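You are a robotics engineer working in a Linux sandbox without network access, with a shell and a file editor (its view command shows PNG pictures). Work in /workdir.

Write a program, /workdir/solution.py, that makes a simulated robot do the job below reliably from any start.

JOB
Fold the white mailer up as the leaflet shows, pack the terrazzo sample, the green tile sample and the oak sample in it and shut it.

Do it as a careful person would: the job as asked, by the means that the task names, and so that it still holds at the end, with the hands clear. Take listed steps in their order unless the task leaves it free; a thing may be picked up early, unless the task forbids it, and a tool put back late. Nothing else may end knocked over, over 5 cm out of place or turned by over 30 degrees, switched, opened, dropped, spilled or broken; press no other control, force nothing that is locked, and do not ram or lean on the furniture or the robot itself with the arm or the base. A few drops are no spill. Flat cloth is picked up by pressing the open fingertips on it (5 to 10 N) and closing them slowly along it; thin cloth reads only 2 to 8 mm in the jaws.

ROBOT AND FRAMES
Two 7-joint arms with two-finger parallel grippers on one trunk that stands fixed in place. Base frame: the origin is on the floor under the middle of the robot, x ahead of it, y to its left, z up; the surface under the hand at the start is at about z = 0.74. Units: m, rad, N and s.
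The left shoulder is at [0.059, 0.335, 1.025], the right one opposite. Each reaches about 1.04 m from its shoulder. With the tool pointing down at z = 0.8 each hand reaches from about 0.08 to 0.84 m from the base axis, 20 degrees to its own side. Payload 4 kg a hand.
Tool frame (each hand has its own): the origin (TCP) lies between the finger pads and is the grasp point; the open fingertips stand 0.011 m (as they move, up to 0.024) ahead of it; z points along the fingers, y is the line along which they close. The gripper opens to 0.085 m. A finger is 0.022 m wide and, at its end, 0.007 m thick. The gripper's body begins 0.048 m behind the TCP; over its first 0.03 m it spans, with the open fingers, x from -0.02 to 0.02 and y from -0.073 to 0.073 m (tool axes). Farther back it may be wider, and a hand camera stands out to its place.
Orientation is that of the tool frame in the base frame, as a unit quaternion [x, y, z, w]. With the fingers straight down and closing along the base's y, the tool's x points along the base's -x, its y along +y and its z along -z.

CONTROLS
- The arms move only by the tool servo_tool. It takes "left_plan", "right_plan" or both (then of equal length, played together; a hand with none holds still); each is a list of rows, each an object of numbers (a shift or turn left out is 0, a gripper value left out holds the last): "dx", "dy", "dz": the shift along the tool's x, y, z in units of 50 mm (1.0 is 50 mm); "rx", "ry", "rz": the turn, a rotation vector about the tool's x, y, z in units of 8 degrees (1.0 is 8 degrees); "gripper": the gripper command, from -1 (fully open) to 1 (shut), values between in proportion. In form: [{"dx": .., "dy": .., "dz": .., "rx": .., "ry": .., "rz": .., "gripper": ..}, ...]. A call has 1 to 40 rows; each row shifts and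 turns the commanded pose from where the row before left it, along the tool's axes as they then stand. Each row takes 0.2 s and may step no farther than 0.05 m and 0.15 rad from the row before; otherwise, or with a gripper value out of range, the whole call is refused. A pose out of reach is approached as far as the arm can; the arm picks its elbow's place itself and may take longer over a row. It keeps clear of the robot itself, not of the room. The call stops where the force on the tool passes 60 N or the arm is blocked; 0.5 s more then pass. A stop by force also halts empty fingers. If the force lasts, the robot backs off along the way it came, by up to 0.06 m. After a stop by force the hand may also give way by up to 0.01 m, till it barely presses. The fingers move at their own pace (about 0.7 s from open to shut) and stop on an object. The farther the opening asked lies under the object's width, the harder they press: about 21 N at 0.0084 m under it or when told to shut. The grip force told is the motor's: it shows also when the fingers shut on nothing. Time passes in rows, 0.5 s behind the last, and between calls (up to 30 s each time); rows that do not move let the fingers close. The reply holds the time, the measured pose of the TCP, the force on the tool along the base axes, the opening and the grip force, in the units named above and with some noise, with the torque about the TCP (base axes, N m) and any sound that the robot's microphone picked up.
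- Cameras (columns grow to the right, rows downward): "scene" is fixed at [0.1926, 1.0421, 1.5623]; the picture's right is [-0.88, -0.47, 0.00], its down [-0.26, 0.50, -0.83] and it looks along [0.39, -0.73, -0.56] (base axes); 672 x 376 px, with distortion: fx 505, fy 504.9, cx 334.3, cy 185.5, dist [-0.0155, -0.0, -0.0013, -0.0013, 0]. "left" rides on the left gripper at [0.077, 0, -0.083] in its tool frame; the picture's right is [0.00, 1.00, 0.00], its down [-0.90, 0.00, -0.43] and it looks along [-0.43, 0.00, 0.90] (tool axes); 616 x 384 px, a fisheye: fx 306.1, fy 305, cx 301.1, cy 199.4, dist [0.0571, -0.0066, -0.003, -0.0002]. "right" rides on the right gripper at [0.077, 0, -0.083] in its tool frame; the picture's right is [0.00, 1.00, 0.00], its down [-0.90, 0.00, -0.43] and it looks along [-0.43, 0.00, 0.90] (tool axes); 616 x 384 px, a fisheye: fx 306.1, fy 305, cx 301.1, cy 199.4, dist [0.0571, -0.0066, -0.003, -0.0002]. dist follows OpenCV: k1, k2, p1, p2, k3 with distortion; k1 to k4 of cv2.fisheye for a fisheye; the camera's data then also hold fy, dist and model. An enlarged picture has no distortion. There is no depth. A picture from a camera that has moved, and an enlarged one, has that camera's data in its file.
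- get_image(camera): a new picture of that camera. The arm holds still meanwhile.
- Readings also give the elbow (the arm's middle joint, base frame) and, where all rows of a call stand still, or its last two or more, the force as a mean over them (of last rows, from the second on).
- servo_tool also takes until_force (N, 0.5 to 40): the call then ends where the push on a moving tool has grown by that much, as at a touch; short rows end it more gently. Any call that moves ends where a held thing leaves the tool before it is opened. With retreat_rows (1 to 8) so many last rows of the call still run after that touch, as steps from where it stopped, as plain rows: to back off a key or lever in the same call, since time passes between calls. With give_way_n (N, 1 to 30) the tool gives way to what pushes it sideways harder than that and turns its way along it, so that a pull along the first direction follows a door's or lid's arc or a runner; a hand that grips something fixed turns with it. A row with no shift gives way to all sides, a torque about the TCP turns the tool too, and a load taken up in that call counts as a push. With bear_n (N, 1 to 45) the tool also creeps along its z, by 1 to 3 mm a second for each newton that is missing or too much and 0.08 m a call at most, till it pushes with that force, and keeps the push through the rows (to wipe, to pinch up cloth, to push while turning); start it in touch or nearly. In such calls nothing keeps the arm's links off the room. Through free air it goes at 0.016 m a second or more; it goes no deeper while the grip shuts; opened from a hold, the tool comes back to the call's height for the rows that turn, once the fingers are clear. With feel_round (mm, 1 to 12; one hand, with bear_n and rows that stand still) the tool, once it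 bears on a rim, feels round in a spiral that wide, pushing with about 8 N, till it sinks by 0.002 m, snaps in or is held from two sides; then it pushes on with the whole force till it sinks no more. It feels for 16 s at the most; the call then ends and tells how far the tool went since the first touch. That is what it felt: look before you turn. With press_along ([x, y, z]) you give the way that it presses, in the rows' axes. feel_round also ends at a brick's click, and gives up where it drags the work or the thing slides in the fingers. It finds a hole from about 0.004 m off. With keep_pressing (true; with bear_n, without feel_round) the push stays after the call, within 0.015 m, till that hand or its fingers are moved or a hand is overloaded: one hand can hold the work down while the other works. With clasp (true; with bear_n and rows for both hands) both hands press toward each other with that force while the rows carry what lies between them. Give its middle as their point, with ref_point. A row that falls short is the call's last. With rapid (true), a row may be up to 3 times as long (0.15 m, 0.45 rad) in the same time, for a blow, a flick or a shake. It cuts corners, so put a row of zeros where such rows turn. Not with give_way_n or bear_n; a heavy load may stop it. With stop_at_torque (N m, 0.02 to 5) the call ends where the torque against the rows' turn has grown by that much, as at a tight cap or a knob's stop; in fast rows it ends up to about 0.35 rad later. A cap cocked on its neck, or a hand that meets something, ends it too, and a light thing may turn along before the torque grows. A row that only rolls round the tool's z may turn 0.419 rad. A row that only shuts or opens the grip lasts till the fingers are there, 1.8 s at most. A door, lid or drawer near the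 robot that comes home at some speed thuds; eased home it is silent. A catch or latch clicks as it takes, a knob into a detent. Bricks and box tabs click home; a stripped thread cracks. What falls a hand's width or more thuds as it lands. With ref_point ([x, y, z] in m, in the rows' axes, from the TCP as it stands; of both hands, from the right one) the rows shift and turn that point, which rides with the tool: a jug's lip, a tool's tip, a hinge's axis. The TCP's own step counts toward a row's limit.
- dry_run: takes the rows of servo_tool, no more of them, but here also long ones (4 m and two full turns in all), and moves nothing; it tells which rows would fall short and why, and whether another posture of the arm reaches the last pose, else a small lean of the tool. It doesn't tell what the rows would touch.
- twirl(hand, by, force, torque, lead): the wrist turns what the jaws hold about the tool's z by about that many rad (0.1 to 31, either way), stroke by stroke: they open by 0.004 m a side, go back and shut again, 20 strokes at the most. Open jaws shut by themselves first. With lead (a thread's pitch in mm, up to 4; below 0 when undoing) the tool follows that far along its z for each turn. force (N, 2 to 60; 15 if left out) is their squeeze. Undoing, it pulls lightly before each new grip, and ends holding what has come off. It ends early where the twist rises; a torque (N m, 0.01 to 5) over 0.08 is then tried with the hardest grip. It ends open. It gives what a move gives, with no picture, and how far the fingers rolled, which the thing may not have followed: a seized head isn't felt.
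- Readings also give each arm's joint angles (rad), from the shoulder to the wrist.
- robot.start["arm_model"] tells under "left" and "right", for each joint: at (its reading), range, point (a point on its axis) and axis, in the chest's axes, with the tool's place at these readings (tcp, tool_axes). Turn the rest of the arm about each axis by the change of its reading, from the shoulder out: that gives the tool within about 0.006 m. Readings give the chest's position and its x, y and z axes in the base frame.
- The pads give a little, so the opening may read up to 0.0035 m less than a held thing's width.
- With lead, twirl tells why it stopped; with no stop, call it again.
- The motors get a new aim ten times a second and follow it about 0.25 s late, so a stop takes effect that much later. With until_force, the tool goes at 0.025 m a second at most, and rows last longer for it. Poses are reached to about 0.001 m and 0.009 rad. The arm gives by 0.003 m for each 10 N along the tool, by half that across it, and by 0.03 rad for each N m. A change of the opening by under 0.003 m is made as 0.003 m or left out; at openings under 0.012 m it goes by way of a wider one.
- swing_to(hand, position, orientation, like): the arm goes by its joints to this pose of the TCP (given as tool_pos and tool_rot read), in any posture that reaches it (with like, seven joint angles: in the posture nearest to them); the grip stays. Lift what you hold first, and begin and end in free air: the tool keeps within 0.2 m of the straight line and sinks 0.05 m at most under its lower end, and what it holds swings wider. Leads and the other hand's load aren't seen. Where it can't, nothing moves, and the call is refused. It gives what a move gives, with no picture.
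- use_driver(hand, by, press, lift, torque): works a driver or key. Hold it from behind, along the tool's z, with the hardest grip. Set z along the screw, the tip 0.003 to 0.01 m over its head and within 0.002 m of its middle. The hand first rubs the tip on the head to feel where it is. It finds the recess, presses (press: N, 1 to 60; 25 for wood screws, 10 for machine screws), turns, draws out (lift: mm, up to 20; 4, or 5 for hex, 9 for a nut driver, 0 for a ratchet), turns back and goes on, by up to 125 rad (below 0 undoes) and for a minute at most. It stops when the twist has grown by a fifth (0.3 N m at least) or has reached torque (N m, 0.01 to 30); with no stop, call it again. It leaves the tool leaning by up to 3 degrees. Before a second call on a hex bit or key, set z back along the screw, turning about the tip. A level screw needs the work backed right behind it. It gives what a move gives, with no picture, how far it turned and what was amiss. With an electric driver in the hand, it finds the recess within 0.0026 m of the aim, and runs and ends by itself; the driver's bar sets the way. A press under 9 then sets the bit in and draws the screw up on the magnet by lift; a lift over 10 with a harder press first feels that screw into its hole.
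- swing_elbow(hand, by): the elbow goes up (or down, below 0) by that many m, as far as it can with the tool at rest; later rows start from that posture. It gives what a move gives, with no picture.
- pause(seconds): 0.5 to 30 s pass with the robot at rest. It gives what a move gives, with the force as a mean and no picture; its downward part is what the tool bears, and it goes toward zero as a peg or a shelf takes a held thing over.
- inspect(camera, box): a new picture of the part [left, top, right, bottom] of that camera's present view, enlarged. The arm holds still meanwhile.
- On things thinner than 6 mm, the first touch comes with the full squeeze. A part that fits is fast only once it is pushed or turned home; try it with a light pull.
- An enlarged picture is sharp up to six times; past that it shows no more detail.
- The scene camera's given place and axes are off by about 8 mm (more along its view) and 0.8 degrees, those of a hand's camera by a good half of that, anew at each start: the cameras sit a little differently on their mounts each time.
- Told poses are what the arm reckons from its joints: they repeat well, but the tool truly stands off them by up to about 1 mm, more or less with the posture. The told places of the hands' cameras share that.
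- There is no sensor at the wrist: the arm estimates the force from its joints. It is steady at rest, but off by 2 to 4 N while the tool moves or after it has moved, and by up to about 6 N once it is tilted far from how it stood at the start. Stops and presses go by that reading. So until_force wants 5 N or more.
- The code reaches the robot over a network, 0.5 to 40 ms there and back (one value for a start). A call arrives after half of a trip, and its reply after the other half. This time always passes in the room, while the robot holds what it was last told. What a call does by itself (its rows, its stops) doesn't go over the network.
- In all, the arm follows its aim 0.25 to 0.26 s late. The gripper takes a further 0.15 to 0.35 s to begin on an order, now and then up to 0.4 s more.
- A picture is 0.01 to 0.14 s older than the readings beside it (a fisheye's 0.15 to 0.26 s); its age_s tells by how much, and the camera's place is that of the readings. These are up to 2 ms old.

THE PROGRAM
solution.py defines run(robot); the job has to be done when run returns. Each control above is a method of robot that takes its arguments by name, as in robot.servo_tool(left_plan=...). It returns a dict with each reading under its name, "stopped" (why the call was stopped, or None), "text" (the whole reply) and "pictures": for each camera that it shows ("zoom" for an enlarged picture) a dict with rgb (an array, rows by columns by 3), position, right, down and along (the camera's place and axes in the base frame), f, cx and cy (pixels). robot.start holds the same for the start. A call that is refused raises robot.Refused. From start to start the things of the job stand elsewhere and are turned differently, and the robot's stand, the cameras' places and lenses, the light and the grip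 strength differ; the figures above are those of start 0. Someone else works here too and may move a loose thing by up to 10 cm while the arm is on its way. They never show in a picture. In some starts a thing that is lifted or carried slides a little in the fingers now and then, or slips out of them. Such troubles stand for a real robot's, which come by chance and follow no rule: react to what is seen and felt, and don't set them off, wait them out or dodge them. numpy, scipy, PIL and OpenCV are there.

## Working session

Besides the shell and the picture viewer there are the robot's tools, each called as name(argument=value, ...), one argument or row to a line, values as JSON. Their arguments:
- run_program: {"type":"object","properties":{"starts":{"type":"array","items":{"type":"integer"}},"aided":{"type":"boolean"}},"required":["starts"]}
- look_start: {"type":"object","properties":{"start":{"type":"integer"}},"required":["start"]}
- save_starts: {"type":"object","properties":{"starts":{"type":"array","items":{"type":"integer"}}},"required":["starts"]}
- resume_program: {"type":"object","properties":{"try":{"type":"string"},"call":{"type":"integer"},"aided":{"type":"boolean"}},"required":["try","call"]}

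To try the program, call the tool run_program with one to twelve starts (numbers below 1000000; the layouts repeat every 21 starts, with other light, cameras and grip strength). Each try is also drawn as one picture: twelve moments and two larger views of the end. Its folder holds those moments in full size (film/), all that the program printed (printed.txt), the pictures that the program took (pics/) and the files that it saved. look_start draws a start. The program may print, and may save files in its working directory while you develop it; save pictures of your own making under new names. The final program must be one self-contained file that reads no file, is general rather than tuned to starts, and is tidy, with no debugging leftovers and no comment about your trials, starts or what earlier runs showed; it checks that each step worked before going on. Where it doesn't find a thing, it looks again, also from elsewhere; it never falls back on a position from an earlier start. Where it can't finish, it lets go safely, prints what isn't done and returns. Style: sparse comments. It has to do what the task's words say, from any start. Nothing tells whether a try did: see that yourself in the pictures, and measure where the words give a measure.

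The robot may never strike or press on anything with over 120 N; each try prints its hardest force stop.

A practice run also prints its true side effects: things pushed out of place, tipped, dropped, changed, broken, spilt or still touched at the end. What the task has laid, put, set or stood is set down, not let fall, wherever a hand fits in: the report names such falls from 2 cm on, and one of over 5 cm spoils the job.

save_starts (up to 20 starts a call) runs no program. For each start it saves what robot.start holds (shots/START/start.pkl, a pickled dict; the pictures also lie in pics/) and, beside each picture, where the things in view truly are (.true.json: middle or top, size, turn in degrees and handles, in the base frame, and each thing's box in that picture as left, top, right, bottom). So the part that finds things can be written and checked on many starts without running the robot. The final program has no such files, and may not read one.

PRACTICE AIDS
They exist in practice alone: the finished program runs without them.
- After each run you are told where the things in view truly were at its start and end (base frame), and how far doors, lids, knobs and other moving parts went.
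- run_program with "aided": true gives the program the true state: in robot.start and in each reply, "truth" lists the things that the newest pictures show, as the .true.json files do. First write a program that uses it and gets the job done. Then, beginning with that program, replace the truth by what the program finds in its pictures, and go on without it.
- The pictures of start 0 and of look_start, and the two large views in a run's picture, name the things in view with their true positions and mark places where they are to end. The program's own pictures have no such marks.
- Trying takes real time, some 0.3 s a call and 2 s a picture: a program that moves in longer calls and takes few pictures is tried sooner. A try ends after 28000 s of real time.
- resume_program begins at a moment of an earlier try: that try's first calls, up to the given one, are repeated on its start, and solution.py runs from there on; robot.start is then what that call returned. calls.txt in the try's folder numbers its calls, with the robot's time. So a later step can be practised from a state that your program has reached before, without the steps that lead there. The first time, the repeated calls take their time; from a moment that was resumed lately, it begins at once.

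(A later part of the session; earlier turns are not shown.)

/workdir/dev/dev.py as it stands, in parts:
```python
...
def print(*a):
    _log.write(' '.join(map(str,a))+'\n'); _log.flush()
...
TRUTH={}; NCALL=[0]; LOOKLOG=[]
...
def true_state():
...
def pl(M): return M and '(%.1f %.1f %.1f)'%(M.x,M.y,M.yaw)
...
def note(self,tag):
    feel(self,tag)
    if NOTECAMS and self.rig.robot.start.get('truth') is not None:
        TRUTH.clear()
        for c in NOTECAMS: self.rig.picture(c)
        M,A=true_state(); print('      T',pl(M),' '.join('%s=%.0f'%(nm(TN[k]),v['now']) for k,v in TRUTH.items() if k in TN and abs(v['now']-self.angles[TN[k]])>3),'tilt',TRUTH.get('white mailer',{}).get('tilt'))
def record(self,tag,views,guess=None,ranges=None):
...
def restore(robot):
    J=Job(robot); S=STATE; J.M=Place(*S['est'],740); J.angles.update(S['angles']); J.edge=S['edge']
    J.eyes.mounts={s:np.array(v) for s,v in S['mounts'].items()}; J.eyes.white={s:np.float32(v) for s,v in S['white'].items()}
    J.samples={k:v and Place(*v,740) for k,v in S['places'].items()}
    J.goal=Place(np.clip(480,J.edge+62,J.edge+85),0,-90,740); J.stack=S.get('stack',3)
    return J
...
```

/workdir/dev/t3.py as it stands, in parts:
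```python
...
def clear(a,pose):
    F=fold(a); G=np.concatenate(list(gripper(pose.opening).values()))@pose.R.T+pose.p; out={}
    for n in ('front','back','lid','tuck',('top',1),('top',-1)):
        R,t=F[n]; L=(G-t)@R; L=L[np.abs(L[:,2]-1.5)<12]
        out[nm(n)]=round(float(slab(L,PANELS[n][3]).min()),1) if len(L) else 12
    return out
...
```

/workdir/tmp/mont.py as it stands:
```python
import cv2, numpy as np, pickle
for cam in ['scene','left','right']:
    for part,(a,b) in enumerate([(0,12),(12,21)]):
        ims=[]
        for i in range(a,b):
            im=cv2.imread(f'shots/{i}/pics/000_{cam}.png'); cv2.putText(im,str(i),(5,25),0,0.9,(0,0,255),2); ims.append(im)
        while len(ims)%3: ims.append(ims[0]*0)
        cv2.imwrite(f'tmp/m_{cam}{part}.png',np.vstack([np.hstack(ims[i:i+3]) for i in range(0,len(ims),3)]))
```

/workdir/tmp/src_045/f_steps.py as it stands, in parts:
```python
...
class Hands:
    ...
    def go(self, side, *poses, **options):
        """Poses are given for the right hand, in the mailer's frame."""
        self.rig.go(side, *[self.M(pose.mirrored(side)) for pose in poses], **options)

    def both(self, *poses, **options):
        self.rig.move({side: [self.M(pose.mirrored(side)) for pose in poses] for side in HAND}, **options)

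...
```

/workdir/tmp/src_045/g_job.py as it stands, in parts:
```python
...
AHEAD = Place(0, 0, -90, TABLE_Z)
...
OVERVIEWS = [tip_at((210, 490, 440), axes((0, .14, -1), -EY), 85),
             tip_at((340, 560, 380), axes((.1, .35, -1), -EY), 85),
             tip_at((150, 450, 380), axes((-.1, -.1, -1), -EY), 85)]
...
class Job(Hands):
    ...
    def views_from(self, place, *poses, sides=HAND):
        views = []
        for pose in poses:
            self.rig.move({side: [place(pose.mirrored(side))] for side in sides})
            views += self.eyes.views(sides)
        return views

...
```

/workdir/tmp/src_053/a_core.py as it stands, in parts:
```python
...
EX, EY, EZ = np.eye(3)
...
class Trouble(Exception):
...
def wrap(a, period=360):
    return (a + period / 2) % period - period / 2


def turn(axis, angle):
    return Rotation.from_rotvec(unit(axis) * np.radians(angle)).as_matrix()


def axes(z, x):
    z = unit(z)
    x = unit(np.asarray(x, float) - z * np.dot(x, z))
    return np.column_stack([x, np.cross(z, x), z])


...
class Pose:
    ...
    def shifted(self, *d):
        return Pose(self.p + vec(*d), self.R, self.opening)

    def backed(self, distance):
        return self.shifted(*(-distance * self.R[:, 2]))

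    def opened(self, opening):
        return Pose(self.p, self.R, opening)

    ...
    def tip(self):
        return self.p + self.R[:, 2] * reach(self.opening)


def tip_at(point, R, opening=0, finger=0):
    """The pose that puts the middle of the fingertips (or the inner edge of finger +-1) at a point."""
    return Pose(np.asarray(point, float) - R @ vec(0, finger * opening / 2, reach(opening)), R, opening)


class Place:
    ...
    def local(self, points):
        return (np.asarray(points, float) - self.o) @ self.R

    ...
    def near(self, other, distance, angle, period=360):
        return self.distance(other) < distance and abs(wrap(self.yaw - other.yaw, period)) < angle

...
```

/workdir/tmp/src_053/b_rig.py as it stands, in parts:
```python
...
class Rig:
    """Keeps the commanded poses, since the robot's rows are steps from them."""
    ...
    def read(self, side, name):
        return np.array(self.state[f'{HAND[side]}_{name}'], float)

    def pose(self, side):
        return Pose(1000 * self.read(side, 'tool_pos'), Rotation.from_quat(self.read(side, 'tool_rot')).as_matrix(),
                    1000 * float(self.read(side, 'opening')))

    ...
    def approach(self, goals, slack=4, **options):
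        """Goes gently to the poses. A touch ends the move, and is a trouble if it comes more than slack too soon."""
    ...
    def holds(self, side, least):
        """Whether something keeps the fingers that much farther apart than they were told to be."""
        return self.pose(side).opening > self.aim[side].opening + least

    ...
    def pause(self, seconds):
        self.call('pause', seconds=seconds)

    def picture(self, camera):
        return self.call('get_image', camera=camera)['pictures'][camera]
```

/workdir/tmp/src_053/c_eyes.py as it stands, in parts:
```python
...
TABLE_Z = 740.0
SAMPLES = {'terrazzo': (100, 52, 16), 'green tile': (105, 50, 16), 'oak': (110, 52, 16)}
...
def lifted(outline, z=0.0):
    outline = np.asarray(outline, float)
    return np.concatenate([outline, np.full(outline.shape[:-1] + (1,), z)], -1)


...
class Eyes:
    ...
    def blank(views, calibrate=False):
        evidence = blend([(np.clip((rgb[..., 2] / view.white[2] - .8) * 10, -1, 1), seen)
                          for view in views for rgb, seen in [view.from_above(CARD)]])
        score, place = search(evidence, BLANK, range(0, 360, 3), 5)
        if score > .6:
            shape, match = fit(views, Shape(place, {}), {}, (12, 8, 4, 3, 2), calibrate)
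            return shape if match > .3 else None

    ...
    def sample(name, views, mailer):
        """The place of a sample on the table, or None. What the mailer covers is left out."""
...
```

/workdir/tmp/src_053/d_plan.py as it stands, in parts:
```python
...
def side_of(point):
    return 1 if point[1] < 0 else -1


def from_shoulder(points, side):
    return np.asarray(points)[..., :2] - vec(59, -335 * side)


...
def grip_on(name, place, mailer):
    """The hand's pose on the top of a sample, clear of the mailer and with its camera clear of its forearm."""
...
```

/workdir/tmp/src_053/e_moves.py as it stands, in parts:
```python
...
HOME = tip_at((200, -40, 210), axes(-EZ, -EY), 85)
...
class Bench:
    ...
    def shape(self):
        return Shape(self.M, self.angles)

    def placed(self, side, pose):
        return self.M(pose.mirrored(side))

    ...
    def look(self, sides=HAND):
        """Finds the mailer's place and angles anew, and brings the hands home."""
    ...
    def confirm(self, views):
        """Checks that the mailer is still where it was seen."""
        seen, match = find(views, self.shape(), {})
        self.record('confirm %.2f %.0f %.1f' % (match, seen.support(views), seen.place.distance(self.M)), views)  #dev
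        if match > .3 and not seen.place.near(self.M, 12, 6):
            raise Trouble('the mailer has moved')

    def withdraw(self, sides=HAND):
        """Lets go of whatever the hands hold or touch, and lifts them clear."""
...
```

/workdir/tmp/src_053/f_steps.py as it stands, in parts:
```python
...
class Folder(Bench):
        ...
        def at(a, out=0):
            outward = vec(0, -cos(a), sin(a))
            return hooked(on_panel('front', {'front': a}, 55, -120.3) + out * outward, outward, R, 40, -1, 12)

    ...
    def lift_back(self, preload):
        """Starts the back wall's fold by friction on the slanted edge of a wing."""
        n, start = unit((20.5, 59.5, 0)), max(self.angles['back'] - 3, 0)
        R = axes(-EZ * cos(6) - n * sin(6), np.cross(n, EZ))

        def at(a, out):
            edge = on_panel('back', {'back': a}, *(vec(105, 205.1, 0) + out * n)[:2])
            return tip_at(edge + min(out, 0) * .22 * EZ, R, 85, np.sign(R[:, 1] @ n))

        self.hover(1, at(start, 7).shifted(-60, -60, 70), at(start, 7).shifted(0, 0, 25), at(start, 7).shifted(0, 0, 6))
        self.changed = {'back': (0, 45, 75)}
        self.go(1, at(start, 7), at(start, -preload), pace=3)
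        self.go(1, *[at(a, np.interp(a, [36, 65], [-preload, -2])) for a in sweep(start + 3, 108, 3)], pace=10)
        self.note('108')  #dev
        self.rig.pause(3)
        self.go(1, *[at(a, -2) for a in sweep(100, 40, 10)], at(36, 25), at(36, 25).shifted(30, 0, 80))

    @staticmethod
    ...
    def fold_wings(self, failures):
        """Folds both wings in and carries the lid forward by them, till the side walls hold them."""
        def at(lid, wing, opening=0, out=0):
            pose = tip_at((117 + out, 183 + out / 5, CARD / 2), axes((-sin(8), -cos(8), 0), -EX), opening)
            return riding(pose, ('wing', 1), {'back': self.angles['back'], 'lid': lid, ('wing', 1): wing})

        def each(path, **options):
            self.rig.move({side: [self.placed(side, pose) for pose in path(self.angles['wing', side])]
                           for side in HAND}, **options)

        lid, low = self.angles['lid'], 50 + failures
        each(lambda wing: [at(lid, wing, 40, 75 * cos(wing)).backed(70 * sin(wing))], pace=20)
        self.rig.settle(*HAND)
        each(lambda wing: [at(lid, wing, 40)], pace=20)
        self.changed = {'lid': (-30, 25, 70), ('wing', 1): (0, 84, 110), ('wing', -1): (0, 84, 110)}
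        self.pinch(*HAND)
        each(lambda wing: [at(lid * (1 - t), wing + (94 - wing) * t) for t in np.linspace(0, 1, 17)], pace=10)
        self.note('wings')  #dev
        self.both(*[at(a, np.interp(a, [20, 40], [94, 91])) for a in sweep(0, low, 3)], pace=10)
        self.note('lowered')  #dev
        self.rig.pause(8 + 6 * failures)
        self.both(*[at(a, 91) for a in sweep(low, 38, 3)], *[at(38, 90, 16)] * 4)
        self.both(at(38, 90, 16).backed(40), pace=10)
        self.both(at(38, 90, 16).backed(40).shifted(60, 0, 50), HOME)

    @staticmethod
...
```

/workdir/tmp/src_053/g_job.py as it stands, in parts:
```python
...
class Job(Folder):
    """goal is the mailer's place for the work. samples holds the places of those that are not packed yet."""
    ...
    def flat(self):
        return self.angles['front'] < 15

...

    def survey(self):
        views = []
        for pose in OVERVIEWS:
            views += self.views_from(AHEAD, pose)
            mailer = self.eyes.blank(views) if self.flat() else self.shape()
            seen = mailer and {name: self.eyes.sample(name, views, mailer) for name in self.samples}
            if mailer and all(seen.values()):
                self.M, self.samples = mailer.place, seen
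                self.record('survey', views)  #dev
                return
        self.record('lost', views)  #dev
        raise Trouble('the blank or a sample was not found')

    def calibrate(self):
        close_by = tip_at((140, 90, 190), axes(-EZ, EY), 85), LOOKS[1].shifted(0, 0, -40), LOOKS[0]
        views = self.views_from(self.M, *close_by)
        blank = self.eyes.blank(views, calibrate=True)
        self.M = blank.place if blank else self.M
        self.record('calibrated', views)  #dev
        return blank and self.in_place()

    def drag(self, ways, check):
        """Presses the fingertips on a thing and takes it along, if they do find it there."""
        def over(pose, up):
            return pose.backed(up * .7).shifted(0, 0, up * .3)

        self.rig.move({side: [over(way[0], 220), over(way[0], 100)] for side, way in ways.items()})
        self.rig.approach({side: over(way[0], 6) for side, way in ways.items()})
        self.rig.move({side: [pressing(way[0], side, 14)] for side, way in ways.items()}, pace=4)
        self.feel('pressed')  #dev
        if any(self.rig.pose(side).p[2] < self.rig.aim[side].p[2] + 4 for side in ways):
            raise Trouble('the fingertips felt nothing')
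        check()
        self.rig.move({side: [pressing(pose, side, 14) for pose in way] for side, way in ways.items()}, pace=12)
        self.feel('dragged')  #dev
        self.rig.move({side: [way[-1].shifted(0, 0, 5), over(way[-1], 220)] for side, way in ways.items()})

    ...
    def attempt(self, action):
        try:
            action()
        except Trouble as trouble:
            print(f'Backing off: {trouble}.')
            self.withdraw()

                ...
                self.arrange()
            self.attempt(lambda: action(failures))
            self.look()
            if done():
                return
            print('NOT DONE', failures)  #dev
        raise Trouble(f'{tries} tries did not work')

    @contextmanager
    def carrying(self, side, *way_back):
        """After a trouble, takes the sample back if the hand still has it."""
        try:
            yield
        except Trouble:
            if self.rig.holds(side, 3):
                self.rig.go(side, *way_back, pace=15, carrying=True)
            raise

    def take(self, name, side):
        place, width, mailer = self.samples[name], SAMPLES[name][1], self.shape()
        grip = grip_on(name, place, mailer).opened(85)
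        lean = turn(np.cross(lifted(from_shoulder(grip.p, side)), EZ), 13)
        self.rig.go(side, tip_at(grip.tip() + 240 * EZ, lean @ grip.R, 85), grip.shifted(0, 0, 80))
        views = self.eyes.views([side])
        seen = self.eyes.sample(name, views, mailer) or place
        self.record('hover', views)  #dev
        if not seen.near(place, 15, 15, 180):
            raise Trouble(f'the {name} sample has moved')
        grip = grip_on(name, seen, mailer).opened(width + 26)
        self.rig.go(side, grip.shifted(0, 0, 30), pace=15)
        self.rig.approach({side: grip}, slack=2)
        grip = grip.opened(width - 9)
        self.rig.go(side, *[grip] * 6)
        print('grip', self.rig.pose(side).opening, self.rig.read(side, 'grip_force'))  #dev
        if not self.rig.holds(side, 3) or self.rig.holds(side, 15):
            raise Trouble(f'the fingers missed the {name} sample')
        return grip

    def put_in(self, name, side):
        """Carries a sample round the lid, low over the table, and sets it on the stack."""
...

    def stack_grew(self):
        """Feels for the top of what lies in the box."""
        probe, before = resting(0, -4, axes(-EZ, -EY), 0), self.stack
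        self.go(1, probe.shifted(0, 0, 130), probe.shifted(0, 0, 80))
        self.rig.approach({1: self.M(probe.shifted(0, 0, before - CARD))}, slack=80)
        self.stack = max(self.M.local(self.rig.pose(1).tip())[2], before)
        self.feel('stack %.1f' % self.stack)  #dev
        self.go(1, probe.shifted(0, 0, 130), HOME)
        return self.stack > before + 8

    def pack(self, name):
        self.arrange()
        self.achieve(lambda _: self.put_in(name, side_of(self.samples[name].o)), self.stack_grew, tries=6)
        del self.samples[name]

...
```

```bash
cd /workdir && grep -A3 -B2 -h 'Backing off: a move was cut short (stopped' runs/055*/log.txt | sed -E 's/f=8.*true//; s/; the commanded.*one//' | cut -c1-200; grep -c 'left the tool' runs/055*/log.txt; grep -h 'LOOK' runs/055_start29/log.txt | cut -c1-210
```

```text
grip 52.900000000000006 26.4
   !! call 358 servo_tool stopped in row 8 (right hand): the held thing left the tool []
Backing off: a move was cut short (stopped in row 8 (right hand): the held thing left the tool).
#374 787s LOOK 0.62 (485.1 -2.9 -87.4) err [ 1.7  0.7 -0.2] : tL=86 iL=93 t[ 719 -251  748  -44    0] g[ 693 -344  748  151    0] o[730 348 748  42   0]
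#377 795s stack 3.4 | r [ 0.5 -3.1  3.4] o0 F[ 1 -1  1] j[ 46  55 110] | l [-199.6  -39.9  210.2] o85 F[ 0  1 -1] j[ 28  66 130]
NOT DONE 0
--
grip 52.2 23.8
   !! call 454 servo_tool stopped in row 11 (left hand): the held thing left the tool []
Backing off: a move was cut short (stopped in row 11 (left hand): the held thing left the tool).
#470 942s LOOK 0.62 (493.0 -2.7 -87.0) err [ 1.8  0.5 -0. ] : tL=86 iL=93 t[484  -2 751 -88   0] g[487  -1 767  95   0] o[659 332 748  54   0]
#473 949s stack 35.8 | r [ 0.5 -3.4 35.8] o0 F[-1 -1  1] j[ 45  60 113] | l [-200.5  -39.6  209.9] o85 F[1 0 0] j[ 27  66 131]
NOT DONE 0
--
#366 778s CONFIRM 0.62 66 0.1 (513.8 -8.7 -89.6) err [1.4 0.2 0.1] : tL=83 t[ 511 -306  778  -90    0] g[ 729 -250  748 -121    0] o[732 265 748 -55   0]
   !! call 367 servo_tool stopped in row 7 (right hand): the held thing left the tool []
Backing off: a move was cut short (stopped in row 7 (right hand): the held thing left the tool).
#383 802s LOOK 0.62 (513.6 -8.8 -89.7) err [1.2 0.2 0.1] : tL=83 iL=96 t[ 512 -263  748  -90    0] g[ 729 -250  748 -121    0] o[732 265 748 -55   0]
#386 810s stack 3.5 | r [ 1.2 -2.8  3.5] o0 F[1 0 1] j[ 44  57 114] | l [-200.1  -40.4  210.5] o85 F[-1  0  0] j[ 29  69 134]
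NOT DONE 0
runs/055_start29/log.txt:10
runs/055_start30/log.txt:7
runs/055_start31/log.txt:4
runs/055_start32/log.txt:3
runs/055_start33/log.txt:3
runs/055_start34/log.txt:3
runs/055_start35/log.txt:5
#88 189s LOOK 0.90 (513.1 -1.9 -86.6) err [ 0.2 -0.5 -0.3] f=87 fe=-13/-13 | true: 
#107 243s LOOK 0.62 (512.8 -1.6 -87.1) err [ 0.4  0.4 -0.5] f=86 b=39 fe=-12/-12 | true: 
#128 294s LOOK 0.88 (511.9 -2.1 -87.0) err [-0.1 -0.1 -0. ] f=83 b=82 lid=3 fe=-13/-13 w=1/0 | true: 
#155 361s LOOK 0.82 (511.9 -2.2 -86.9) err [-0.1 -0.2 -0. ] f=82 b=77 lid=3 fe=85/-13 be=86/-0 w=2/0 | true: 
#182 432s LOOK 0.75 (512.1 -1.9 -86.9) err [ 0.1  0.1 -0. ] f=82 b=77 lid=3 fe=85/87 be=86/87 o=1/1 t=-1/-1 i=-1/-1 w=2/0 | true: 
#201 468s LOOK 0.54 (511.7 -1.8 -86.8) err [-0.7  0.2 -0.2] f=82 b=76 lid=3 fe=85/87 be=85/86 o=1/-0 t=-1/-1 i=27/-1 w=2/-0 | true: 
#219 500s LOOK 0.73 (512.1 -2.4 -86.9) err [ 0.1 -0.5  0.1] f=82 b=77 lid=3 fe=86/86 be=86/87 o=43/1 t=-1/-1 i=29/-1 w=2/0 | true: 
#262 589s LOOK 0.64 (513.2 -4.9 -87.0) err [ 0.1 -0.8 -0.1] f=89 b=89 fe=90/87 be=90/87 o=90/1 t=92/-1 i=88/-1 w=1/-0 | true: 
#281 622s LOOK 0.64 (513.1 -5.7 -86.9) err [-0.1 -1.7 -0.1] f=89 b=89 fe=90/86 be=90/86 o=90/1 t=92/-1 i=88/33 | true: 
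#299 651s LOOK 0.58 (512.5 -5.0 -87.0) err [-0.2 -0.4 -0.4] f=89 b=88 lid=2 fe=90/87 be=90/88 o=90/41 t=92/-1 i=88/36 | true: 
#328 705s LOOK 0.55 (512.0 -6.0 -87.3) err [ 0.2 -0.4 -0.3] f=89 b=89 lid=2 tuck=-1 fe=90/90 be=90/90 o=90/90 t=92/92 i=88/88 w=1/-0 | true: 
#352 750s LOOK 0.64 (509.8 -7.7 -88.3) err [ 0.8 -0.7 -0.1] f=89 b=88 lid=-18 fe=90/90 be=90/90 o=90/90 t=92/92 i=88/88 w=2/1 | true:  t[ 732 -247  748   51    0] g[ 663 -404  748  168    0] o[729 315 748 171  
#381 796s LOOK 0.62 (512.6 -7.1 -88.5) err [ 0.2 -0.2 -0.1] f=89 b=87 lid=-17 fe=90/90 be=90/90 o=90/90 t=92/92 i=88/88 w=3/1 | true:  t[506  -6 751  90   0] g[ 663 -404  748  168    0] o[729 315 748 171   0]
#413 849s LOOK 0.63 (516.4 -7.0 -88.3) err [ 0.2 -0.4 -0.1] f=89 b=87 lid=-17 fe=90/90 be=90/90 o=90/90 t=92/92 i=88/88 w=3/1 | true:  t[510  -6 751  91   0] g[512  -7 767  93   0] o[729 315 748 171   0]
#445 902s LOOK 0.62 (516.3 -7.0 -88.4) err [ 0.1 -0.4 -0.2] f=89 b=88 lid=-17 fe=90/90 be=90/90 o=90/90 t=92/92 i=88/88 w=2/1 | true:  t[510  -6 751  91   0] g[512  -6 767  93   0] o[513 -10 783  92   0]
#468 958s LOOK 0.33 (521.0 -6.9 -88.2) err [-0.4 -0.3 -0.2] f=90 b=91 lid=25 tuck=-1 fe=90/90 be=90/90 o=90/90 t=92/92 i=88/88 w=84/86 | true: 
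#485 1017s LOOK 0.50 (521.3 -12.7 -88.1) err [-0.7 -0.7 -0.1] f=90 b=91 lid=24 tuck=50 fe=90/90 be=90/90 o=90/90 t=92/92 i=88/88 w=84/87 | true: 
#507 1067s LOOK 0.65 (521.8 -12.4 -88.1) err [ 0.2 -0.4 -0.3] f=90 b=91 lid=90 tuck=87 fe=90/90 be=90/90 o=90/90 t=92/92 i=88/88 w=83/86 | true: wR=89
```

```bash
cd /workdir && grep -n -E 'SURVEY|== pack' runs/055_start29/log.txt | cut -c1-60 | tail -7; cat > dev/drop.py <<'E'
DROPS=[]
_mv=Rig.move
def mv(self,paths,pace=35,carrying=False,**o):
    J=JOB[0]
    if carrying and DROPS and J and len(paths)==1:
        (side,path),=paths.items()
        if len(path)==3 and abs(J.M.local(path[-1].p)[0])<5:
            X=DROPS.pop(0)
            if X is not None:
                last=path[-1].shifted(*(side*X*J.M.R@EX))
                _mv(self,{side:[path[0],path[1],last]+[last.opened(last.opening+14)]*3},pace)
                self.aim[side]=self.aim[side].opened(path[0].opening); _mv(self,{side:[self.aim[side]]*4})
                print('DROPPED at',X); raise Trouble('dropped')
    return _mv(self,paths,pace,carrying,**o)
Rig.move=mv; JOB=[None]
def where(J):
    TRUTH.clear()
    for c in ('scene','left','right'): J.rig.picture(c)
    M,_=true_state(); M=M or J.M
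    print('  WHERE',pl(M),*['%s %s yaw %.0f tilt %.0f;'%(k[0],M.local(np.array(v['centre'])*1000),wrap(v['yaw']-M.yaw),v['tilt']) for k,v in TRUTH.items() if 'sample' in k])
E
cat > dev/x2.py <<'E'
exec_drop=1
E
mk(){ cat dev/drop.py > dev/x2.py; cat >> dev/x2.py; }
mk <<'E'
def main(robot):
    J=restore(robot); JOB[0]=J
    for name,X in (('terrazzo',115),('oak',70)):
        DROPS.append(X); J.attempt(lambda: J.put_in(name,side_of(J.samples[name].o))); J.look(); where(J)
E

```

```text
35:#53 116s SURVEY (511.8 -1.1 -87.8) err [ 0.8 -0.1  0.2]  
120:== pack the terrazzo sample
124:#357 755s SURVEY (509.8 -7.7 -88.3) err [ 0.8 -0.7 -0.1]
134:== pack the green tile sample
137:#389 811s SURVEY (512.6 -7.1 -88.5) err [ 0.2 -0.1 -0.1]
147:== pack the oak sample
149:#421 862s SURVEY (516.4 -7.0 -88.3) err [ 0.4 -0.3 -0.2]
```

```bash
cd /workdir && dev/b x2.py 357 055_start29
```

```text
(no output)
```

resume_program(
  try="055_start29",
  call=357,
  aided=true,
)

```text
start 29: the program ran to its end; ended at 855 s after 62 calls; force stops 0; side effects: terrazzo sample was let fall 5 cm into its place; oak sample was let fall 4 cm into its place; picture: runs/056_start29/film.png
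truly, at the start (base frame, m): white mailer middle [0.545, 0.001, 0.741], turned -82.0 degrees; terrazzo sample middle [0.824, -0.17, 0.748], turned 51.0 degrees; white mailer inside top [0.549, 0.001, 0.743], turned -82.0 degrees; green tile sample middle [0.622, -0.301, 0.748], turned 170.0 degrees; oak sample middle [0.793, 0.312, 0.748], turned 171.0 degrees; white mailer left wall top middle [0.521, 0.165, 0.741], turned to -0.0 degrees (shut 90.0, open 0.0); white mailer left outer wall middle [0.526, 0.127, 0.741], turned to -0.0 degrees (shut 90.0, open 0.0); white mailer left inner wall middle [0.516, 0.201, 0.741], turned to -0.0 degrees (shut 90.0, open 0.0); white mailer left front ear middle [0.445, 0.1, 0.741], turned to -0.0 degrees (shut 90.0, open 0.0); white mailer left back ear middle [0.612, 0.124, 0.741], turned to 0.0 degrees (shut 90.0, open 0.0); white mailer front wall middle [0.46, -0.012, 0.741], turned to -0.0 degrees (shut 90.0, open 0.0); white mailer back wall middle [0.63, 0.013, 0.741], turned to -0.0 degrees (shut 90.0, open 0.0); white mailer left lid wing middle [0.697, 0.132, 0.741], turned to 0.0 degrees (shut 90.0, open 0.0); white mailer right front ear middle [0.478, -0.123, 0.741], turned to -0.0 degrees (shut 90.0, open 0.0); white mailer lid middle [0.714, 0.026, 0.741], turned to -0.0 degrees (shut 90.0, open 0.0); white mailer right outer wall middle [0.564, -0.126, 0.741], turned to -0.0 degrees (shut 90.0, open 0.0)
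truly, at the end (base frame, m): white mailer middle [0.51, 0.004, 0.741], turned -89.0 degrees; terrazzo sample middle [0.51, -0.118, 0.786], turned 91.0 degrees; white mailer inside top [0.514, 0.004, 0.743], turned -89.0 degrees; green tile sample middle [0.663, -0.404, 0.748], turned 168.0 degrees; oak sample middle [0.509, 0.057, 0.788], turned 91.0 degrees; white mailer right lid wing middle [0.582, -0.102, 0.857], turned to 1.4 degrees (shut 90.0, open 0.0); white mailer left lid wing middle [0.577, 0.113, 0.857], turned to 0.0 degrees (shut 90.0, open 0.0); white mailer left wall top middle [0.508, 0.094, 0.81], turned to 90.8 degrees (shut 90.0, open 0.0); white mailer right wall top middle [0.513, -0.087, 0.81], turned to 93.4 degrees (shut 90.0, open 0.0); white mailer right outer wall middle [0.513, -0.09, 0.776], turned to 89.6 degrees (shut 90.0, open 0.0); white mailer left outer wall middle [0.508, 0.097, 0.776], turned to 89.6 degrees (shut 90.0, open 0.0); white mailer left inner wall middle [0.508, 0.09, 0.777], turned to 88.6 degrees (shut 90.0, open 0.0); white mailer right inner wall middle [0.512, -0.083, 0.776], turned to 86.0 degrees (shut 90.0, open 0.0); white mailer right back ear middle [0.542, -0.086, 0.775], turned to 89.5 degrees (shut 90.0, open 0.0); white mailer left back ear middle [0.537, 0.094, 0.775], turned to 89.4 degrees (shut 90.0, open 0.0); white mailer tuck flap middle [0.607, 0.006, 0.933], turned to 0.3 degrees (shut 90.0, open 0.0)
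truly, parts that move: white mailer left wall top turns from 90 (shut) to 0 (open) degrees: -0 at the start, -0.4 to 91.7 on the way, 90.8 at the end; white mailer left outer wall turns from 90 (shut) to 0 (open) degrees: -0 at the start, -2.2 to 90.4 on the way, 89.6 at the end; white mailer left inner wall turns from 90 (shut) to 0 (open) degrees: -0 at the start, -0 to 128.4 on the way, 88.6 at the end; white mailer left front ear turns from 90 (shut) to 0 (open) degrees: -0 at the start, -29.1 to 146.2 on the way, 89.4 at the end; white mailer left back ear turns from 90 (shut) to 0 (open) degrees: 0 at the start, -12.8 to 146.4 on the way, 89.4 at the end; white mailer front wall turns from 90 (shut) to 0 (open) degrees: -0 at the start, -0 to 147.5 on the way, 89.4 at the end; white mailer back wall turns from 90 (shut) to 0 (open) degrees: -0 at the start, -0 to 99.7 on the way, 89.2 at the end; white mailer left lid wing turns from 90 (shut) to 0 (open) degrees: 0 at the start, 0 to 0 on the way, 0 at the end
```

```bash
cd /workdir && dev/l | cut -c1-220 | grep -v sample\ 
```

```text
#360 762s HOVER (509.8 -7.7 -88.3) err [ 0.5 -0.5  0.1] f=89 b=88 lid=-18 fe=90/90 be=90/90 o=90/90 t=92/92 i=88/88 w=2/1 | true:  t[ 732 -247  748   51    0] g[ 663 -404  748  168    0] o[729 315 748
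grip 52.2 21.3
#366 774s CONFIRM 0.80 122 1.2 (509.8 -7.7 -88.3) err [ 0.5 -0.5  0.1] f=89 b=88 lid=-18 fe=90/90 be=90/90 o=90/90 t=92/92 i=88/88 w=2/1 | true:  t[ 515 -309  778   92    0] g[ 663 -404  748  168    0
DROPPED at 115
Backing off: dropped.
#384 802s LOOK 0.60 (510.7 2.8 -88.7) err [ 0.4 -0.2 -0.2] f=89 b=88 lid=-17 fe=90/90 be=90/90 o=90/90 t=92/92 i=88/88 w=3/1 | true:  t[ 510 -118  786   91   57] g[ 663 -404  748  168    0] o[729 315 
  WHERE (510.4 3.1 -88.5) t [121.   -3.5  46. ] yaw 180 tilt 57; g [410.8 142.3   8. ] yaw -103 tilt 0; o [-306.3  226.4    8. ] yaw -100 tilt 0;
#391 811s HOVER (510.7 2.8 -88.7) err [ 0.3 -0.4 -0.2] f=89 b=88 lid=-17 fe=90/90 be=90/90 o=90/90 t=92/92 i=88/88 w=3/1 | true:  t[ 510 -118  786   91   57] g[ 663 -404  748  168    0] o[729 315 748 
grip 52.5 21.7
#397 822s CONFIRM 0.59 52 0.4 (510.7 2.8 -88.7) err [ 0.3 -0.3 -0.2] f=89 b=88 lid=-17 fe=90/90 be=90/90 o=90/90 t=92/92 i=88/88 w=3/1 | true:  t[ 510 -118  786   91   57] g[ 663 -404  748  168    0] 
DROPPED at 70
Backing off: dropped.
   find 0.53497505 205.98807 0.53497803 205.99591 0.6143984216250574
#415 852s LOOK 0.53 (510.5 3.4 -88.8) err [ 0.1 -0.2 -0.2] f=90 b=88 lid=-17 fe=90/90 be=90/90 o=90/90 t=92/92 i=88/88 w=2/1 | true:  t[ 510 -118  786   91   56] g[ 663 -404  748  168    0] o[509  57 
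  WHERE (510.4 3.6 -88.5) t [121.5  -3.5  46. ] yaw 180 tilt 56; g [411.3 142.2   8. ] yaw -103 tilt 0; o [-53.4  -0.   48. ] yaw 180 tilt 46;
```

```bash
cd /workdir && ls runs/056_start29/pics | tail -22; ls runs/055_start29/pics | sed -n '/^37[0-9]/p;/^38[0-9]/p' ; cat dev/mont.py; grep -n -B1 -A2 'left the tool' runs/055_start35/calls.txt | head -20; sed -n 360,370p runs/055_start35/calls.txt | cut -c1-300
```

```text
436_left.json
436_left.png
437_right.json
437_right.png
440_left.json
440_left.png
446_right.json
446_right.png
460_right.json
460_right.png
461_left.json
461_left.png
464_right.json
464_right.png
465_left.json
465_left.png
467_scene.json
467_scene.png
468_left.json
468_left.png
469_right.json
469_right.png
374_right.json
374_right.png
380_scene.json
380_scene.png
388_right.json
388_right.png
389_left.json
389_left.png
import cv2, numpy as np, sys, glob
def mont(fs,out,cols=3,w=672,h=384):
    ims=[]
    for f in fs:
        im=cv2.imread(f); s=min(w/im.shape[1],h/im.shape[0]); im=cv2.resize(im,None,fx=s,fy=s,interpolation=cv2.INTER_AREA if s<1 else cv2.INTER_CUBIC)
        c=np.zeros((h,w,3),np.uint8); c[:im.shape[0],:im.shape[1]]=im[:h,:w]
        cv2.putText(c,f.split('/')[-1][:-4],(4,16),0,0.55,(0,0,255),2); ims.append(c)
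    while len(ims)%cols: ims.append(ims[0]*0)
    cv2.imwrite(out,np.vstack([np.hstack(ims[i:i+cols]) for i in range(0,len(ims),cols)]))
if __name__=='__main__':
    # mont.py cols width files...
    cols=int(sys.argv[1]); w=int(sys.argv[2]); mont(sys.argv[3:],'/workdir/tmp/a.png',cols,w,int(w*384/672))
360 767.1 s get_image
361 768.5 s servo_tool
362 770.2 s servo_tool
363 772.5 s servo_tool
364 776.7 s servo_tool
365 777.7 s pause
366 777.8 s get_image
367 779.6 s servo_tool
368 781.5 s servo_tool
369 783.0 s servo_tool
370 784.7 s servo_tool
```

```bash
cd /workdir && ls runs/055_start29/pics | grep png | tr '\n' ' ' | cut -c1-1500; python3 dev/mont.py 2 616 runs/056_start29/pics/{460_right,461_left,464_right,465_left}.png
```

```text
000_left.png 000_right.png 000_scene.png 006_right.png 007_left.png 011_right.png 012_left.png 015_right.png 016_left.png 023_right.png 024_left.png 031_right.png 032_left.png 043_right.png 044_left.png 055_right.png 056_left.png 067_right.png 068_left.png 072_right.png 073_left.png 077_right.png 078_left.png 081_right.png 082_left.png 090_right.png 096_scene.png 105_right.png 106_left.png 109_right.png 110_left.png 117_right.png 123_scene.png 129_right.png 132_right.png 141_scene.png 150_right.png 151_left.png 154_right.png 155_left.png 162_right.png 166_scene.png 172_scene.png 181_right.png 182_left.png 185_right.png 186_left.png 193_left.png 196_scene.png 202_scene.png 210_right.png 211_left.png 215_right.png 216_left.png 222_right.png 226_scene.png 228_scene.png 233_right.png 236_right.png 240_scene.png 242_scene.png 249_right.png 250_left.png 253_right.png 254_left.png 261_right.png 270_scene.png 287_scene.png 295_right.png 296_left.png 299_right.png 300_left.png 307_left.png 310_scene.png 312_scene.png 317_left.png 320_left.png 324_scene.png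 326_scene.png 333_right.png 334_left.png 337_right.png 338_left.png 344_left.png 354_scene.png 363_right.png 364_left.png 367_right.png 368_left.png 374_right.png 380_scene.png 388_right.png 389_left.png 392_right.png 393_left.png 397_right.png 398_left.png 402_right.png 409_left.png 412_scene.png 418_right.png 419_left.png 422_right.png 423_left.png 430_right.png 431_left.png 435_right.png 442_left.png 445_scene.png 451_right.png 4
```

View /workdir/tmp/a.png

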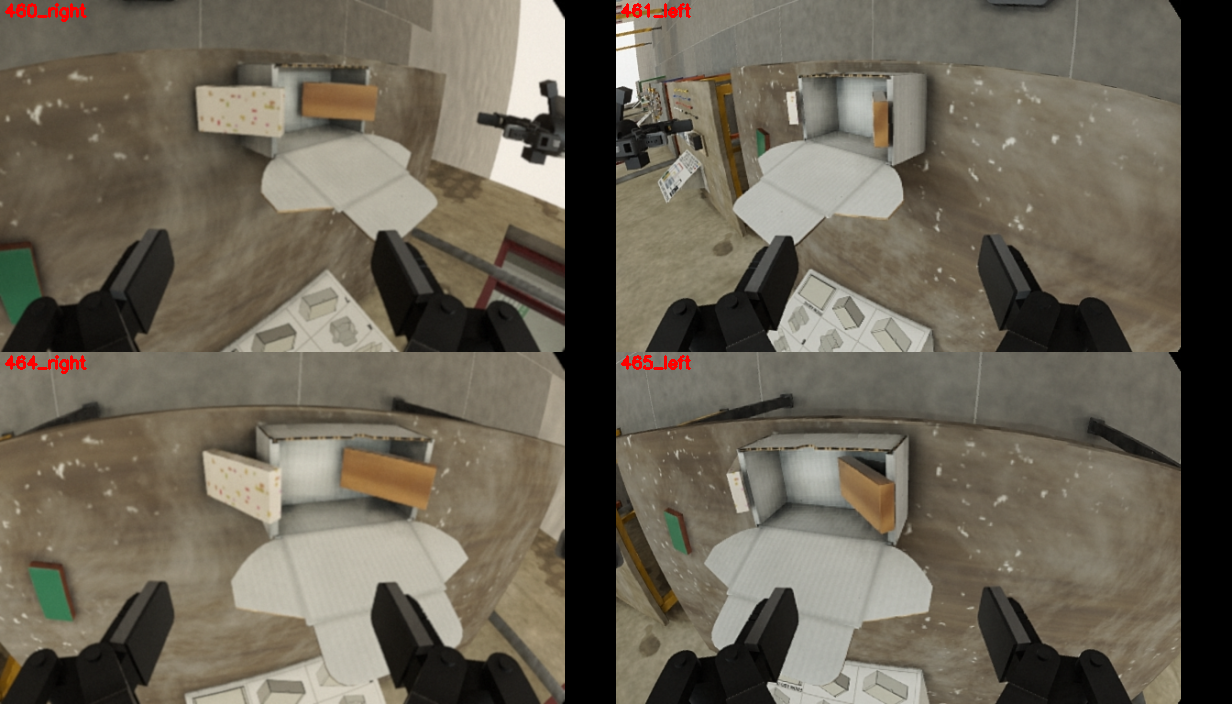

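```bash
cd /workdir && python3 - <<'E'
import re
p='src/g_job.py'; s=open(p).read()
a=s.index("    def take(self, name, side):"); b=s.index("    def stack_grew(self):")
new='''    def grasp(self, side, width):
        self.rig.go(side, *[self.rig.aim[side].opened(width - 9)] * 6)
        print('grip', self.rig.pose(side).opening, self.rig.read(side, 'grip_force'))  #dev
        return self.rig.holds(side, 3) and not self.rig.holds(side, 15)

    def let_go(self, side, width):
        free = self.rig.aim[side].opened(width + 7)
        self.rig.go(side, *[free] * 4)
        self.rig.go(side, free.shifted(0, 0, TABLE_Z + 125 - free.tip()[2]), pace=10)

    def astride(self, side, width, x, z, gap=-9):
        """The hand across a sample that lies in line with the box."""
        return self.placed(side, tip_at((x, -4, z), axes(-EZ, -EX), width).opened(width + gap))

    def depth(self):
        """How low the fingertips go in the box."""
        return max(25, self.stack + 7)

    def take(self, name, side):
        place, width, mailer = self.samples[name], SAMPLES[name][1], self.shape()
        grip = grip_on(name, place, mailer).opened(85)
        lean = turn(np.cross(lifted(from_shoulder(grip.p, side)), EZ), 13)
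        self.rig.go(side, tip_at(grip.tip() + 240 * EZ, lean @ grip.R, 85), grip.shifted(0, 0, 80))
        views = self.eyes.views([side])
        seen = self.eyes.sample(name, views, mailer) or place
        self.record('hover', views)  #dev
        if not seen.near(place, 15, 15, 180):
            raise Trouble(f'the {name} sample has moved')
        grip = grip_on(name, seen, mailer).opened(width + 26)
        self.rig.go(side, grip.shifted(0, 0, 30), pace=15)
        self.rig.approach({side: grip}, slack=2)
        if not self.grasp(side, width):
            raise Trouble(f'the fingers missed the {name} sample')
        return self.rig.aim[side]

    def retrieve(self, side, width, fell):
        """A sample that fell at this X may lean on the side wall. Feels for it on both sides and lays it flat."""
        inside, outside = (min(fell, 54), 0, self.depth(), 14), (max(fell, 120), 260, 8, 32)
        self.withdraw([side])
        self.look()
        for x, goal, z, gap in [inside] * (fell < 110) + [outside] * (70 < fell < 175):
            self.rig.go(side, self.astride(side, width, x, 150, gap), self.astride(side, width, x, 105, gap))
            self.rig.approach({side: self.astride(side, width, x, z, gap)}, slack=40)
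            self.note('astride')  #dev
            found, height = self.grasp(side, width), self.M.local(self.rig.pose(side).tip())[2]
            if found:
                self.rig.go(side, *[self.astride(side, width, at, height + 6) for at in (x, goal)], pace=10, carrying=True)
                self.rig.approach({side: self.astride(side, width, goal, z)}, slack=40, carrying=True)
                self.note('laid')  #dev
            self.let_go(side, width)
            if found:
                return

    def put_in(self, name, side):
        """Carries a sample round the lid, low over the table, and sets it on the stack."""
        grip, width = self.take(name, side), SAMPLES[name][1]
        outward = side * max(300 - side * self.M.local(grip.p)[0], 0) * self.M.R @ EX
        beside, *over, inside = (self.astride(side, width, x, z)
                                 for x, z in ((300, 36), (240, 100), (0, 100), (0, self.depth())))
        way = [grip, grip.shifted(0, 0, 30), grip.shifted(*outward).shifted(0, 0, 30), beside]
        try:
            self.rig.go(side, *way, pace=20, carrying=True)
            self.confirm(self.eyes.views([-side]))
            way += over
            self.rig.go(side, *over, pace=20, carrying=True)
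            self.rig.approach({side: inside}, slack=10, carrying=True)
        except Trouble:
            x = side * self.M.local(self.rig.pose(side).p)[0]
            print('slip at', x, self.rig.pose(side).opening)  #dev
            if self.rig.holds(side, 3):
                self.rig.go(side, *way[::-1][x > 20:], pace=15, carrying=True)
            elif over[0] in way and x < 155:
                self.retrieve(side, width, x + 20)  # the hand stops a little past the fall
            raise
        self.note('down')  #dev
        self.let_go(side, width)
        self.go(side, HOME)

'''
s=s[:a]+new+s[b:]
a=s.index("    @contextmanager\n    def carrying"); b=s.index("    def grasp(")
s=s[:a]+s[b:]
open(p,'w').write(s)

p='src/f_steps.py'; s=open(p).read()
s=s.replace('''        self.both(at(38, 90, 16).backed(40).shifted(60, 0, 50), HOME)
''','''        self.both(at(38, 90, 16).backed(40).shifted(60, 0, 50))
        self.withdraw()
''')
s=s.replace('''        self.rig.pause(3)
        self.go(side, at(14, opening, x), *[at(14, 40, x)] * 4, pace=5)
''','''        self.rig.go(side, *[self.rig.aim[side].opened(13.5)] * 12)
        self.note('loose')  #dev
        self.go(side, at(14, 13.5, x), *[at(14, 40, x)] * 4, pace=5)
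''')
open(p,'w').write(s)
E
grep -n 'way\[::-1\]' src/g_job.py
```

```text
207:                self.rig.go(side, *way[::-1][x > 20:], pace=15, carrying=True)
```

```bash
cd /workdir && python3 - <<'E'
p='src/g_job.py'; s=open(p).read()
old=s[s.index("    def survey(self):"):s.index("    def calibrate(self):")]
new='''    def survey(self):
        """A sample that shows in none of the views may be covered; it is then sought where it last lay."""
        views = []
        for pose in OVERVIEWS:
            views += self.views_from(AHEAD, pose)
            mailer = self.eyes.blank(views) if self.flat() else self.shape()
            if mailer:
                seen = {name: self.eyes.sample(name, views, mailer) for name in self.samples}
                self.M, self.samples = mailer.place, {name: seen[name] or self.samples[name] for name in seen}
                self.record('survey', views)  #dev
                if all(seen.values()):
                    return
        if not mailer or not all(self.samples.values()):
            self.record('lost', views)  #dev
            raise Trouble('the blank or a sample was not found')

'''
s=s.replace(old,new)
s=s.replace("self.rig.approach({side: over(way[0], 6) for side, way in ways.items()})","self.rig.approach({side: over(way[0], 6) for side, way in ways.items()}, slack=14)")
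open(p,'w').write(s)
p='dev/drop.py'; s=open(p).read()
s=s.replace("len(path)==3 and abs(J.M.local(path[-1].p)[0])<5","len(path)==2 and abs(J.M.local(path[-1].p)[0])<5 and abs(J.M.local(path[0].p)[0])>230")
s=s.replace("[path[0],path[1],last]+[last.opened(last.opening+14)]*3},pace)","[path[0],last]+[last.opened(last.opening+14)]*3+[last.opened(last.opening+14).shifted(*(-side*min(X,28)*J.M.R@EX))]},pace)")
open(p,'w').write(s)
E
mk(){ cat dev/drop.py > dev/x2.py; cat >> dev/x2.py; }
mk <<'E'
_ret=Job.retrieve
def ret(self,*a):
    where(self); _ret(self,*a); where(self)
Job.retrieve=ret
def main(robot):
    J=restore(robot); JOB[0]=J
    DROPS.extend([105,80,130,65,95,45])
    for name in SAMPLES: J.pack(name); where(J)
E
dev/b x2.py 357 055_start29
```

```text
(no output)
```

resume_program(
  try="055_start29",
  call=357,
  aided=true,
)

```text
start 29: the program ran to its end; ended at 803 s after 32 calls; force stops 0; side effects: sm terrazzo was dropped, not set down; terrazzo sample was let fall 9 cm into its place; picture: runs/057_start29/film.png
truly, at the start (base frame, m): white mailer middle [0.545, 0.001, 0.741], turned -82.0 degrees; terrazzo sample middle [0.824, -0.17, 0.748], turned 51.0 degrees; white mailer inside top [0.549, 0.001, 0.743], turned -82.0 degrees; green tile sample middle [0.622, -0.301, 0.748], turned 170.0 degrees; oak sample middle [0.793, 0.312, 0.748], turned 171.0 degrees; white mailer left wall top middle [0.521, 0.165, 0.741], turned to -0.0 degrees (shut 90.0, open 0.0); white mailer left outer wall middle [0.526, 0.127, 0.741], turned to -0.0 degrees (shut 90.0, open 0.0); white mailer left inner wall middle [0.516, 0.201, 0.741], turned to -0.0 degrees (shut 90.0, open 0.0); white mailer left front ear middle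 [0.445, 0.1, 0.741], turned to -0.0 degrees (shut 90.0, open 0.0); white mailer left back ear middle [0.612, 0.124, 0.741], turned to 0.0 degrees (shut 90.0, open 0.0); white mailer front wall middle [0.46, -0.012, 0.741], turned to -0.0 degrees (shut 90.0, open 0.0); white mailer back wall middle [0.63, 0.013, 0.741], turned to -0.0 degrees (shut 90.0, open 0.0); white mailer left lid wing middle [0.697, 0.132, 0.741], turned to 0.0 degrees (shut 90.0, open 0.0); white mailer right front ear middle [0.478, -0.123, 0.741], turned to -0.0 degrees (shut 90.0, open 0.0); white mailer lid middle [0.714, 0.026, 0.741], turned to -0.0 degrees (shut 90.0, open 0.0); white mailer right outer wall middle [0.564, -0.126, 0.741], turned to -0.0 degrees (shut 90.0, open 0.0)
truly, at the end (base frame, m): white mailer middle [0.509, -0.007, 0.741], turned -88.0 degrees; terrazzo sample middle [0.502, -0.196, 0.748], turned -99.0 degrees; white mailer inside top [0.513, -0.007, 0.743], turned -88.0 degrees; green tile sample middle [0.663, -0.404, 0.748], turned 168.0 degrees; oak sample middle [0.729, 0.315, 0.748], turned 171.0 degrees; white mailer left lid wing middle [0.575, 0.103, 0.857], turned to 0.0 degrees (shut 90.0, open 0.0); white mailer right lid wing middle [0.582, -0.112, 0.857], turned to 1.4 degrees (shut 90.0, open 0.0); white mailer left wall top middle [0.506, 0.083, 0.81], turned to 90.9 degrees (shut 90.0, open 0.0); white mailer right wall top middle [0.512, -0.097, 0.81], turned to 93.5 degrees (shut 90.0, open 0.0); white mailer left outer wall middle [0.506, 0.086, 0.776], turned to 89.6 degrees (shut 90.0, open 0.0); white mailer right outer wall middle [0.512, -0.1, 0.776], turned to 89.6 degrees (shut 90.0, open 0.0); white mailer left inner wall middle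 [0.506, 0.079, 0.777], turned to 88.5 degrees (shut 90.0, open 0.0); white mailer right inner wall middle [0.512, -0.093, 0.776], turned to 85.9 degrees (shut 90.0, open 0.0); white mailer left back ear middle [0.536, 0.084, 0.775], turned to 89.4 degrees (shut 90.0, open 0.0); white mailer tuck flap middle [0.607, -0.004, 0.933], turned to 0.3 degrees (shut 90.0, open 0.0); white mailer lid middle [0.579, -0.005, 0.857], turned to -19.4 degrees (shut 90.0, open 0.0)
truly, parts that move: white mailer left wall top turns from 90 (shut) to 0 (open) degrees: -0 at the start, -0 to 91 on the way, 90.9 at the end; white mailer left outer wall turns from 90 (shut) to 0 (open) degrees: -0 at the start, -0 to 89.6 on the way, 89.6 at the end; white mailer left inner wall turns from 90 (shut) to 0 (open) degrees: -0 at the start, -0 to 88.5 on the way, 88.5 at the end; white mailer left front ear turns from 90 (shut) to 0 (open) degrees: -0 at the start, -0 to 89.4 on the way, 89.4 at the end; white mailer left back ear turns from 90 (shut) to 0 (open) degrees: 0 at the start, 0 to 89.4 on the way, 89.4 at the end; white mailer front wall turns from 90 (shut) to 0 (open) degrees: -0 at the start, -0 to 89.4 on the way, 89.4 at the end; white mailer back wall turns from 90 (shut) to 0 (open) degrees: -0 at the start, -0 to 89.1 on the way, 89.1 at the end; white mailer left lid wing turns from 90 (shut) to 0 (open) degrees: 0 at the start, 0 to 0 on the way, 0 at the end
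```

```bash
cd /workdir && cat > dev/p <<'E'
#!/bin/bash
/workdir/dev/l | grep -v -E 'sample |SURVEY|HOVER|CONFIRM|LOOK|      T|^grip 5[0-3]' | sed -E 's/servo_tool stopped in//; s/the force on the tool changed.*/touch/; s/ j\[[^]]*\]//g; s/; the commanded pose is now the measured one//; s/\[ +/[/g; s/ +/ /g' | cut -c1-190
E
chmod +x dev/p; dev/p
```

```text
DROPPED at 105
slip at 77.36007950959332 43.7
 WHERE (509.2 -6.9 -88.1) t [188.7 -13.5 8. ] yaw -11 tilt 180; g [402. 140.5 8. ] yaw -104 tilt 0; o [-314.5 230.3 8. ] yaw -101 tilt 0;
Traceback (most recent call last):
 File "solution.py", line 1458, in put_in
 self.rig.go(side, *over, pace=20, carrying=True)
 ~~~~~~~~~~~^^^^^^^^^^^^^^^^^^^^^^^^^^^^^^^^^^^^^
 File "solution.py", line 284, in go
 self.move({side: path}, **options)
 ~~~~~~~~~^^^^^^^^^^^^^^^^^^^^^^^^^
 File "solution.py", line 1626, in mv
 print('DROPPED at',X); raise Trouble('dropped')
 ^^^^^^^^^^^^^^^^^^^^^^^^
<run_path>.Trouble: dropped

During handling of the above exception, another exception occurred:

Traceback (most recent call last):
 File "solution.py", line 1610, in run
 try: main(robot)
 ~~~~^^^^^^^
 File "solution.py", line 1641, in main
 for name in SAMPLES: J.pack(name); where(J)
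 ~~~~~~^^^^^^
 File "solution.py", line 1484, in pack
 self.achieve(lambda _: self.put_in(name, side_of(self.samples[name].o)), self.stack_grew, tries=6)
 ~~~~~~~~~~~~^^^^^^^^^^^^^^^^^^^^^^^^^^^^^^^^^^^^^^^^^^^^^^^^^^^^^^^^^^^^^^^^^^^^^^^^^^^^^^^^^^^^^^
 File "solution.py", line 1387, in achieve
 self.attempt(lambda: action(failures))
 ~~~~~~~~~~~~^^^^^^^^^^^^^^^^^^^^^^^^^^
 File "solution.py", line 1377, in attempt
 action()
 ~~~~~~^^
 File "solution.py", line 1387, in <lambda>
 self.attempt(lambda: action(failures))
 ~~~~~~^^^^^^^^^^
 File "solution.py", line 1484, in <lambda>
 self.achieve(lambda _: self.put_in(name, side_of(self.samples[name].o)), self.stack_grew, tries=6)
 ~~~~~~~~~~~^^^^^^^^^^^^^^^^^^^^^^^^^^^^^^^^^^^^^
 File "solution.py", line 1466, in put_in
 self.retrieve(side, width, x + 20) # the hand stops a little past the fall
 ~~~~~~~~~~~~~^^^^^^^^^^^^^^^^^^^^^
 File "solution.py", line 1636, in ret
 where(self); _ret(self,*a); where(self)
 ~~~~^^^^^^^^^
 File "solution.py", line 1434, in retrieve
 for x, goal, z, gap in [inside] * (fell < 110) + [outside] * (70 < fell < 175):
 ~~~~~~~~~^~~~~~~~~~~~~~
TypeError: can't multiply sequence by non-int of type 'numpy.bool'
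```

```bash
cd /workdir && python3 - <<'E'
p='src/g_job.py'; s=open(p).read()
s=s.replace("for x, goal, z, gap in [inside] * (fell < 110) + [outside] * (70 < fell < 175):","for x, goal, z, gap in [inside] if fell < 70 else [inside, outside] if fell < 110 else [outside]:")
s=s.replace("*way[::-1][x > 20:]","*reversed(way if x < 20 else way[:-1])")
open(p,'w').write(s)
E
sed -i 's/DROPS.extend.*/DROPS.extend([125,80,102,65,140,45])/' dev/x2.py; dev/b x2.py 357 055_start29
```

```text
(no output)
```

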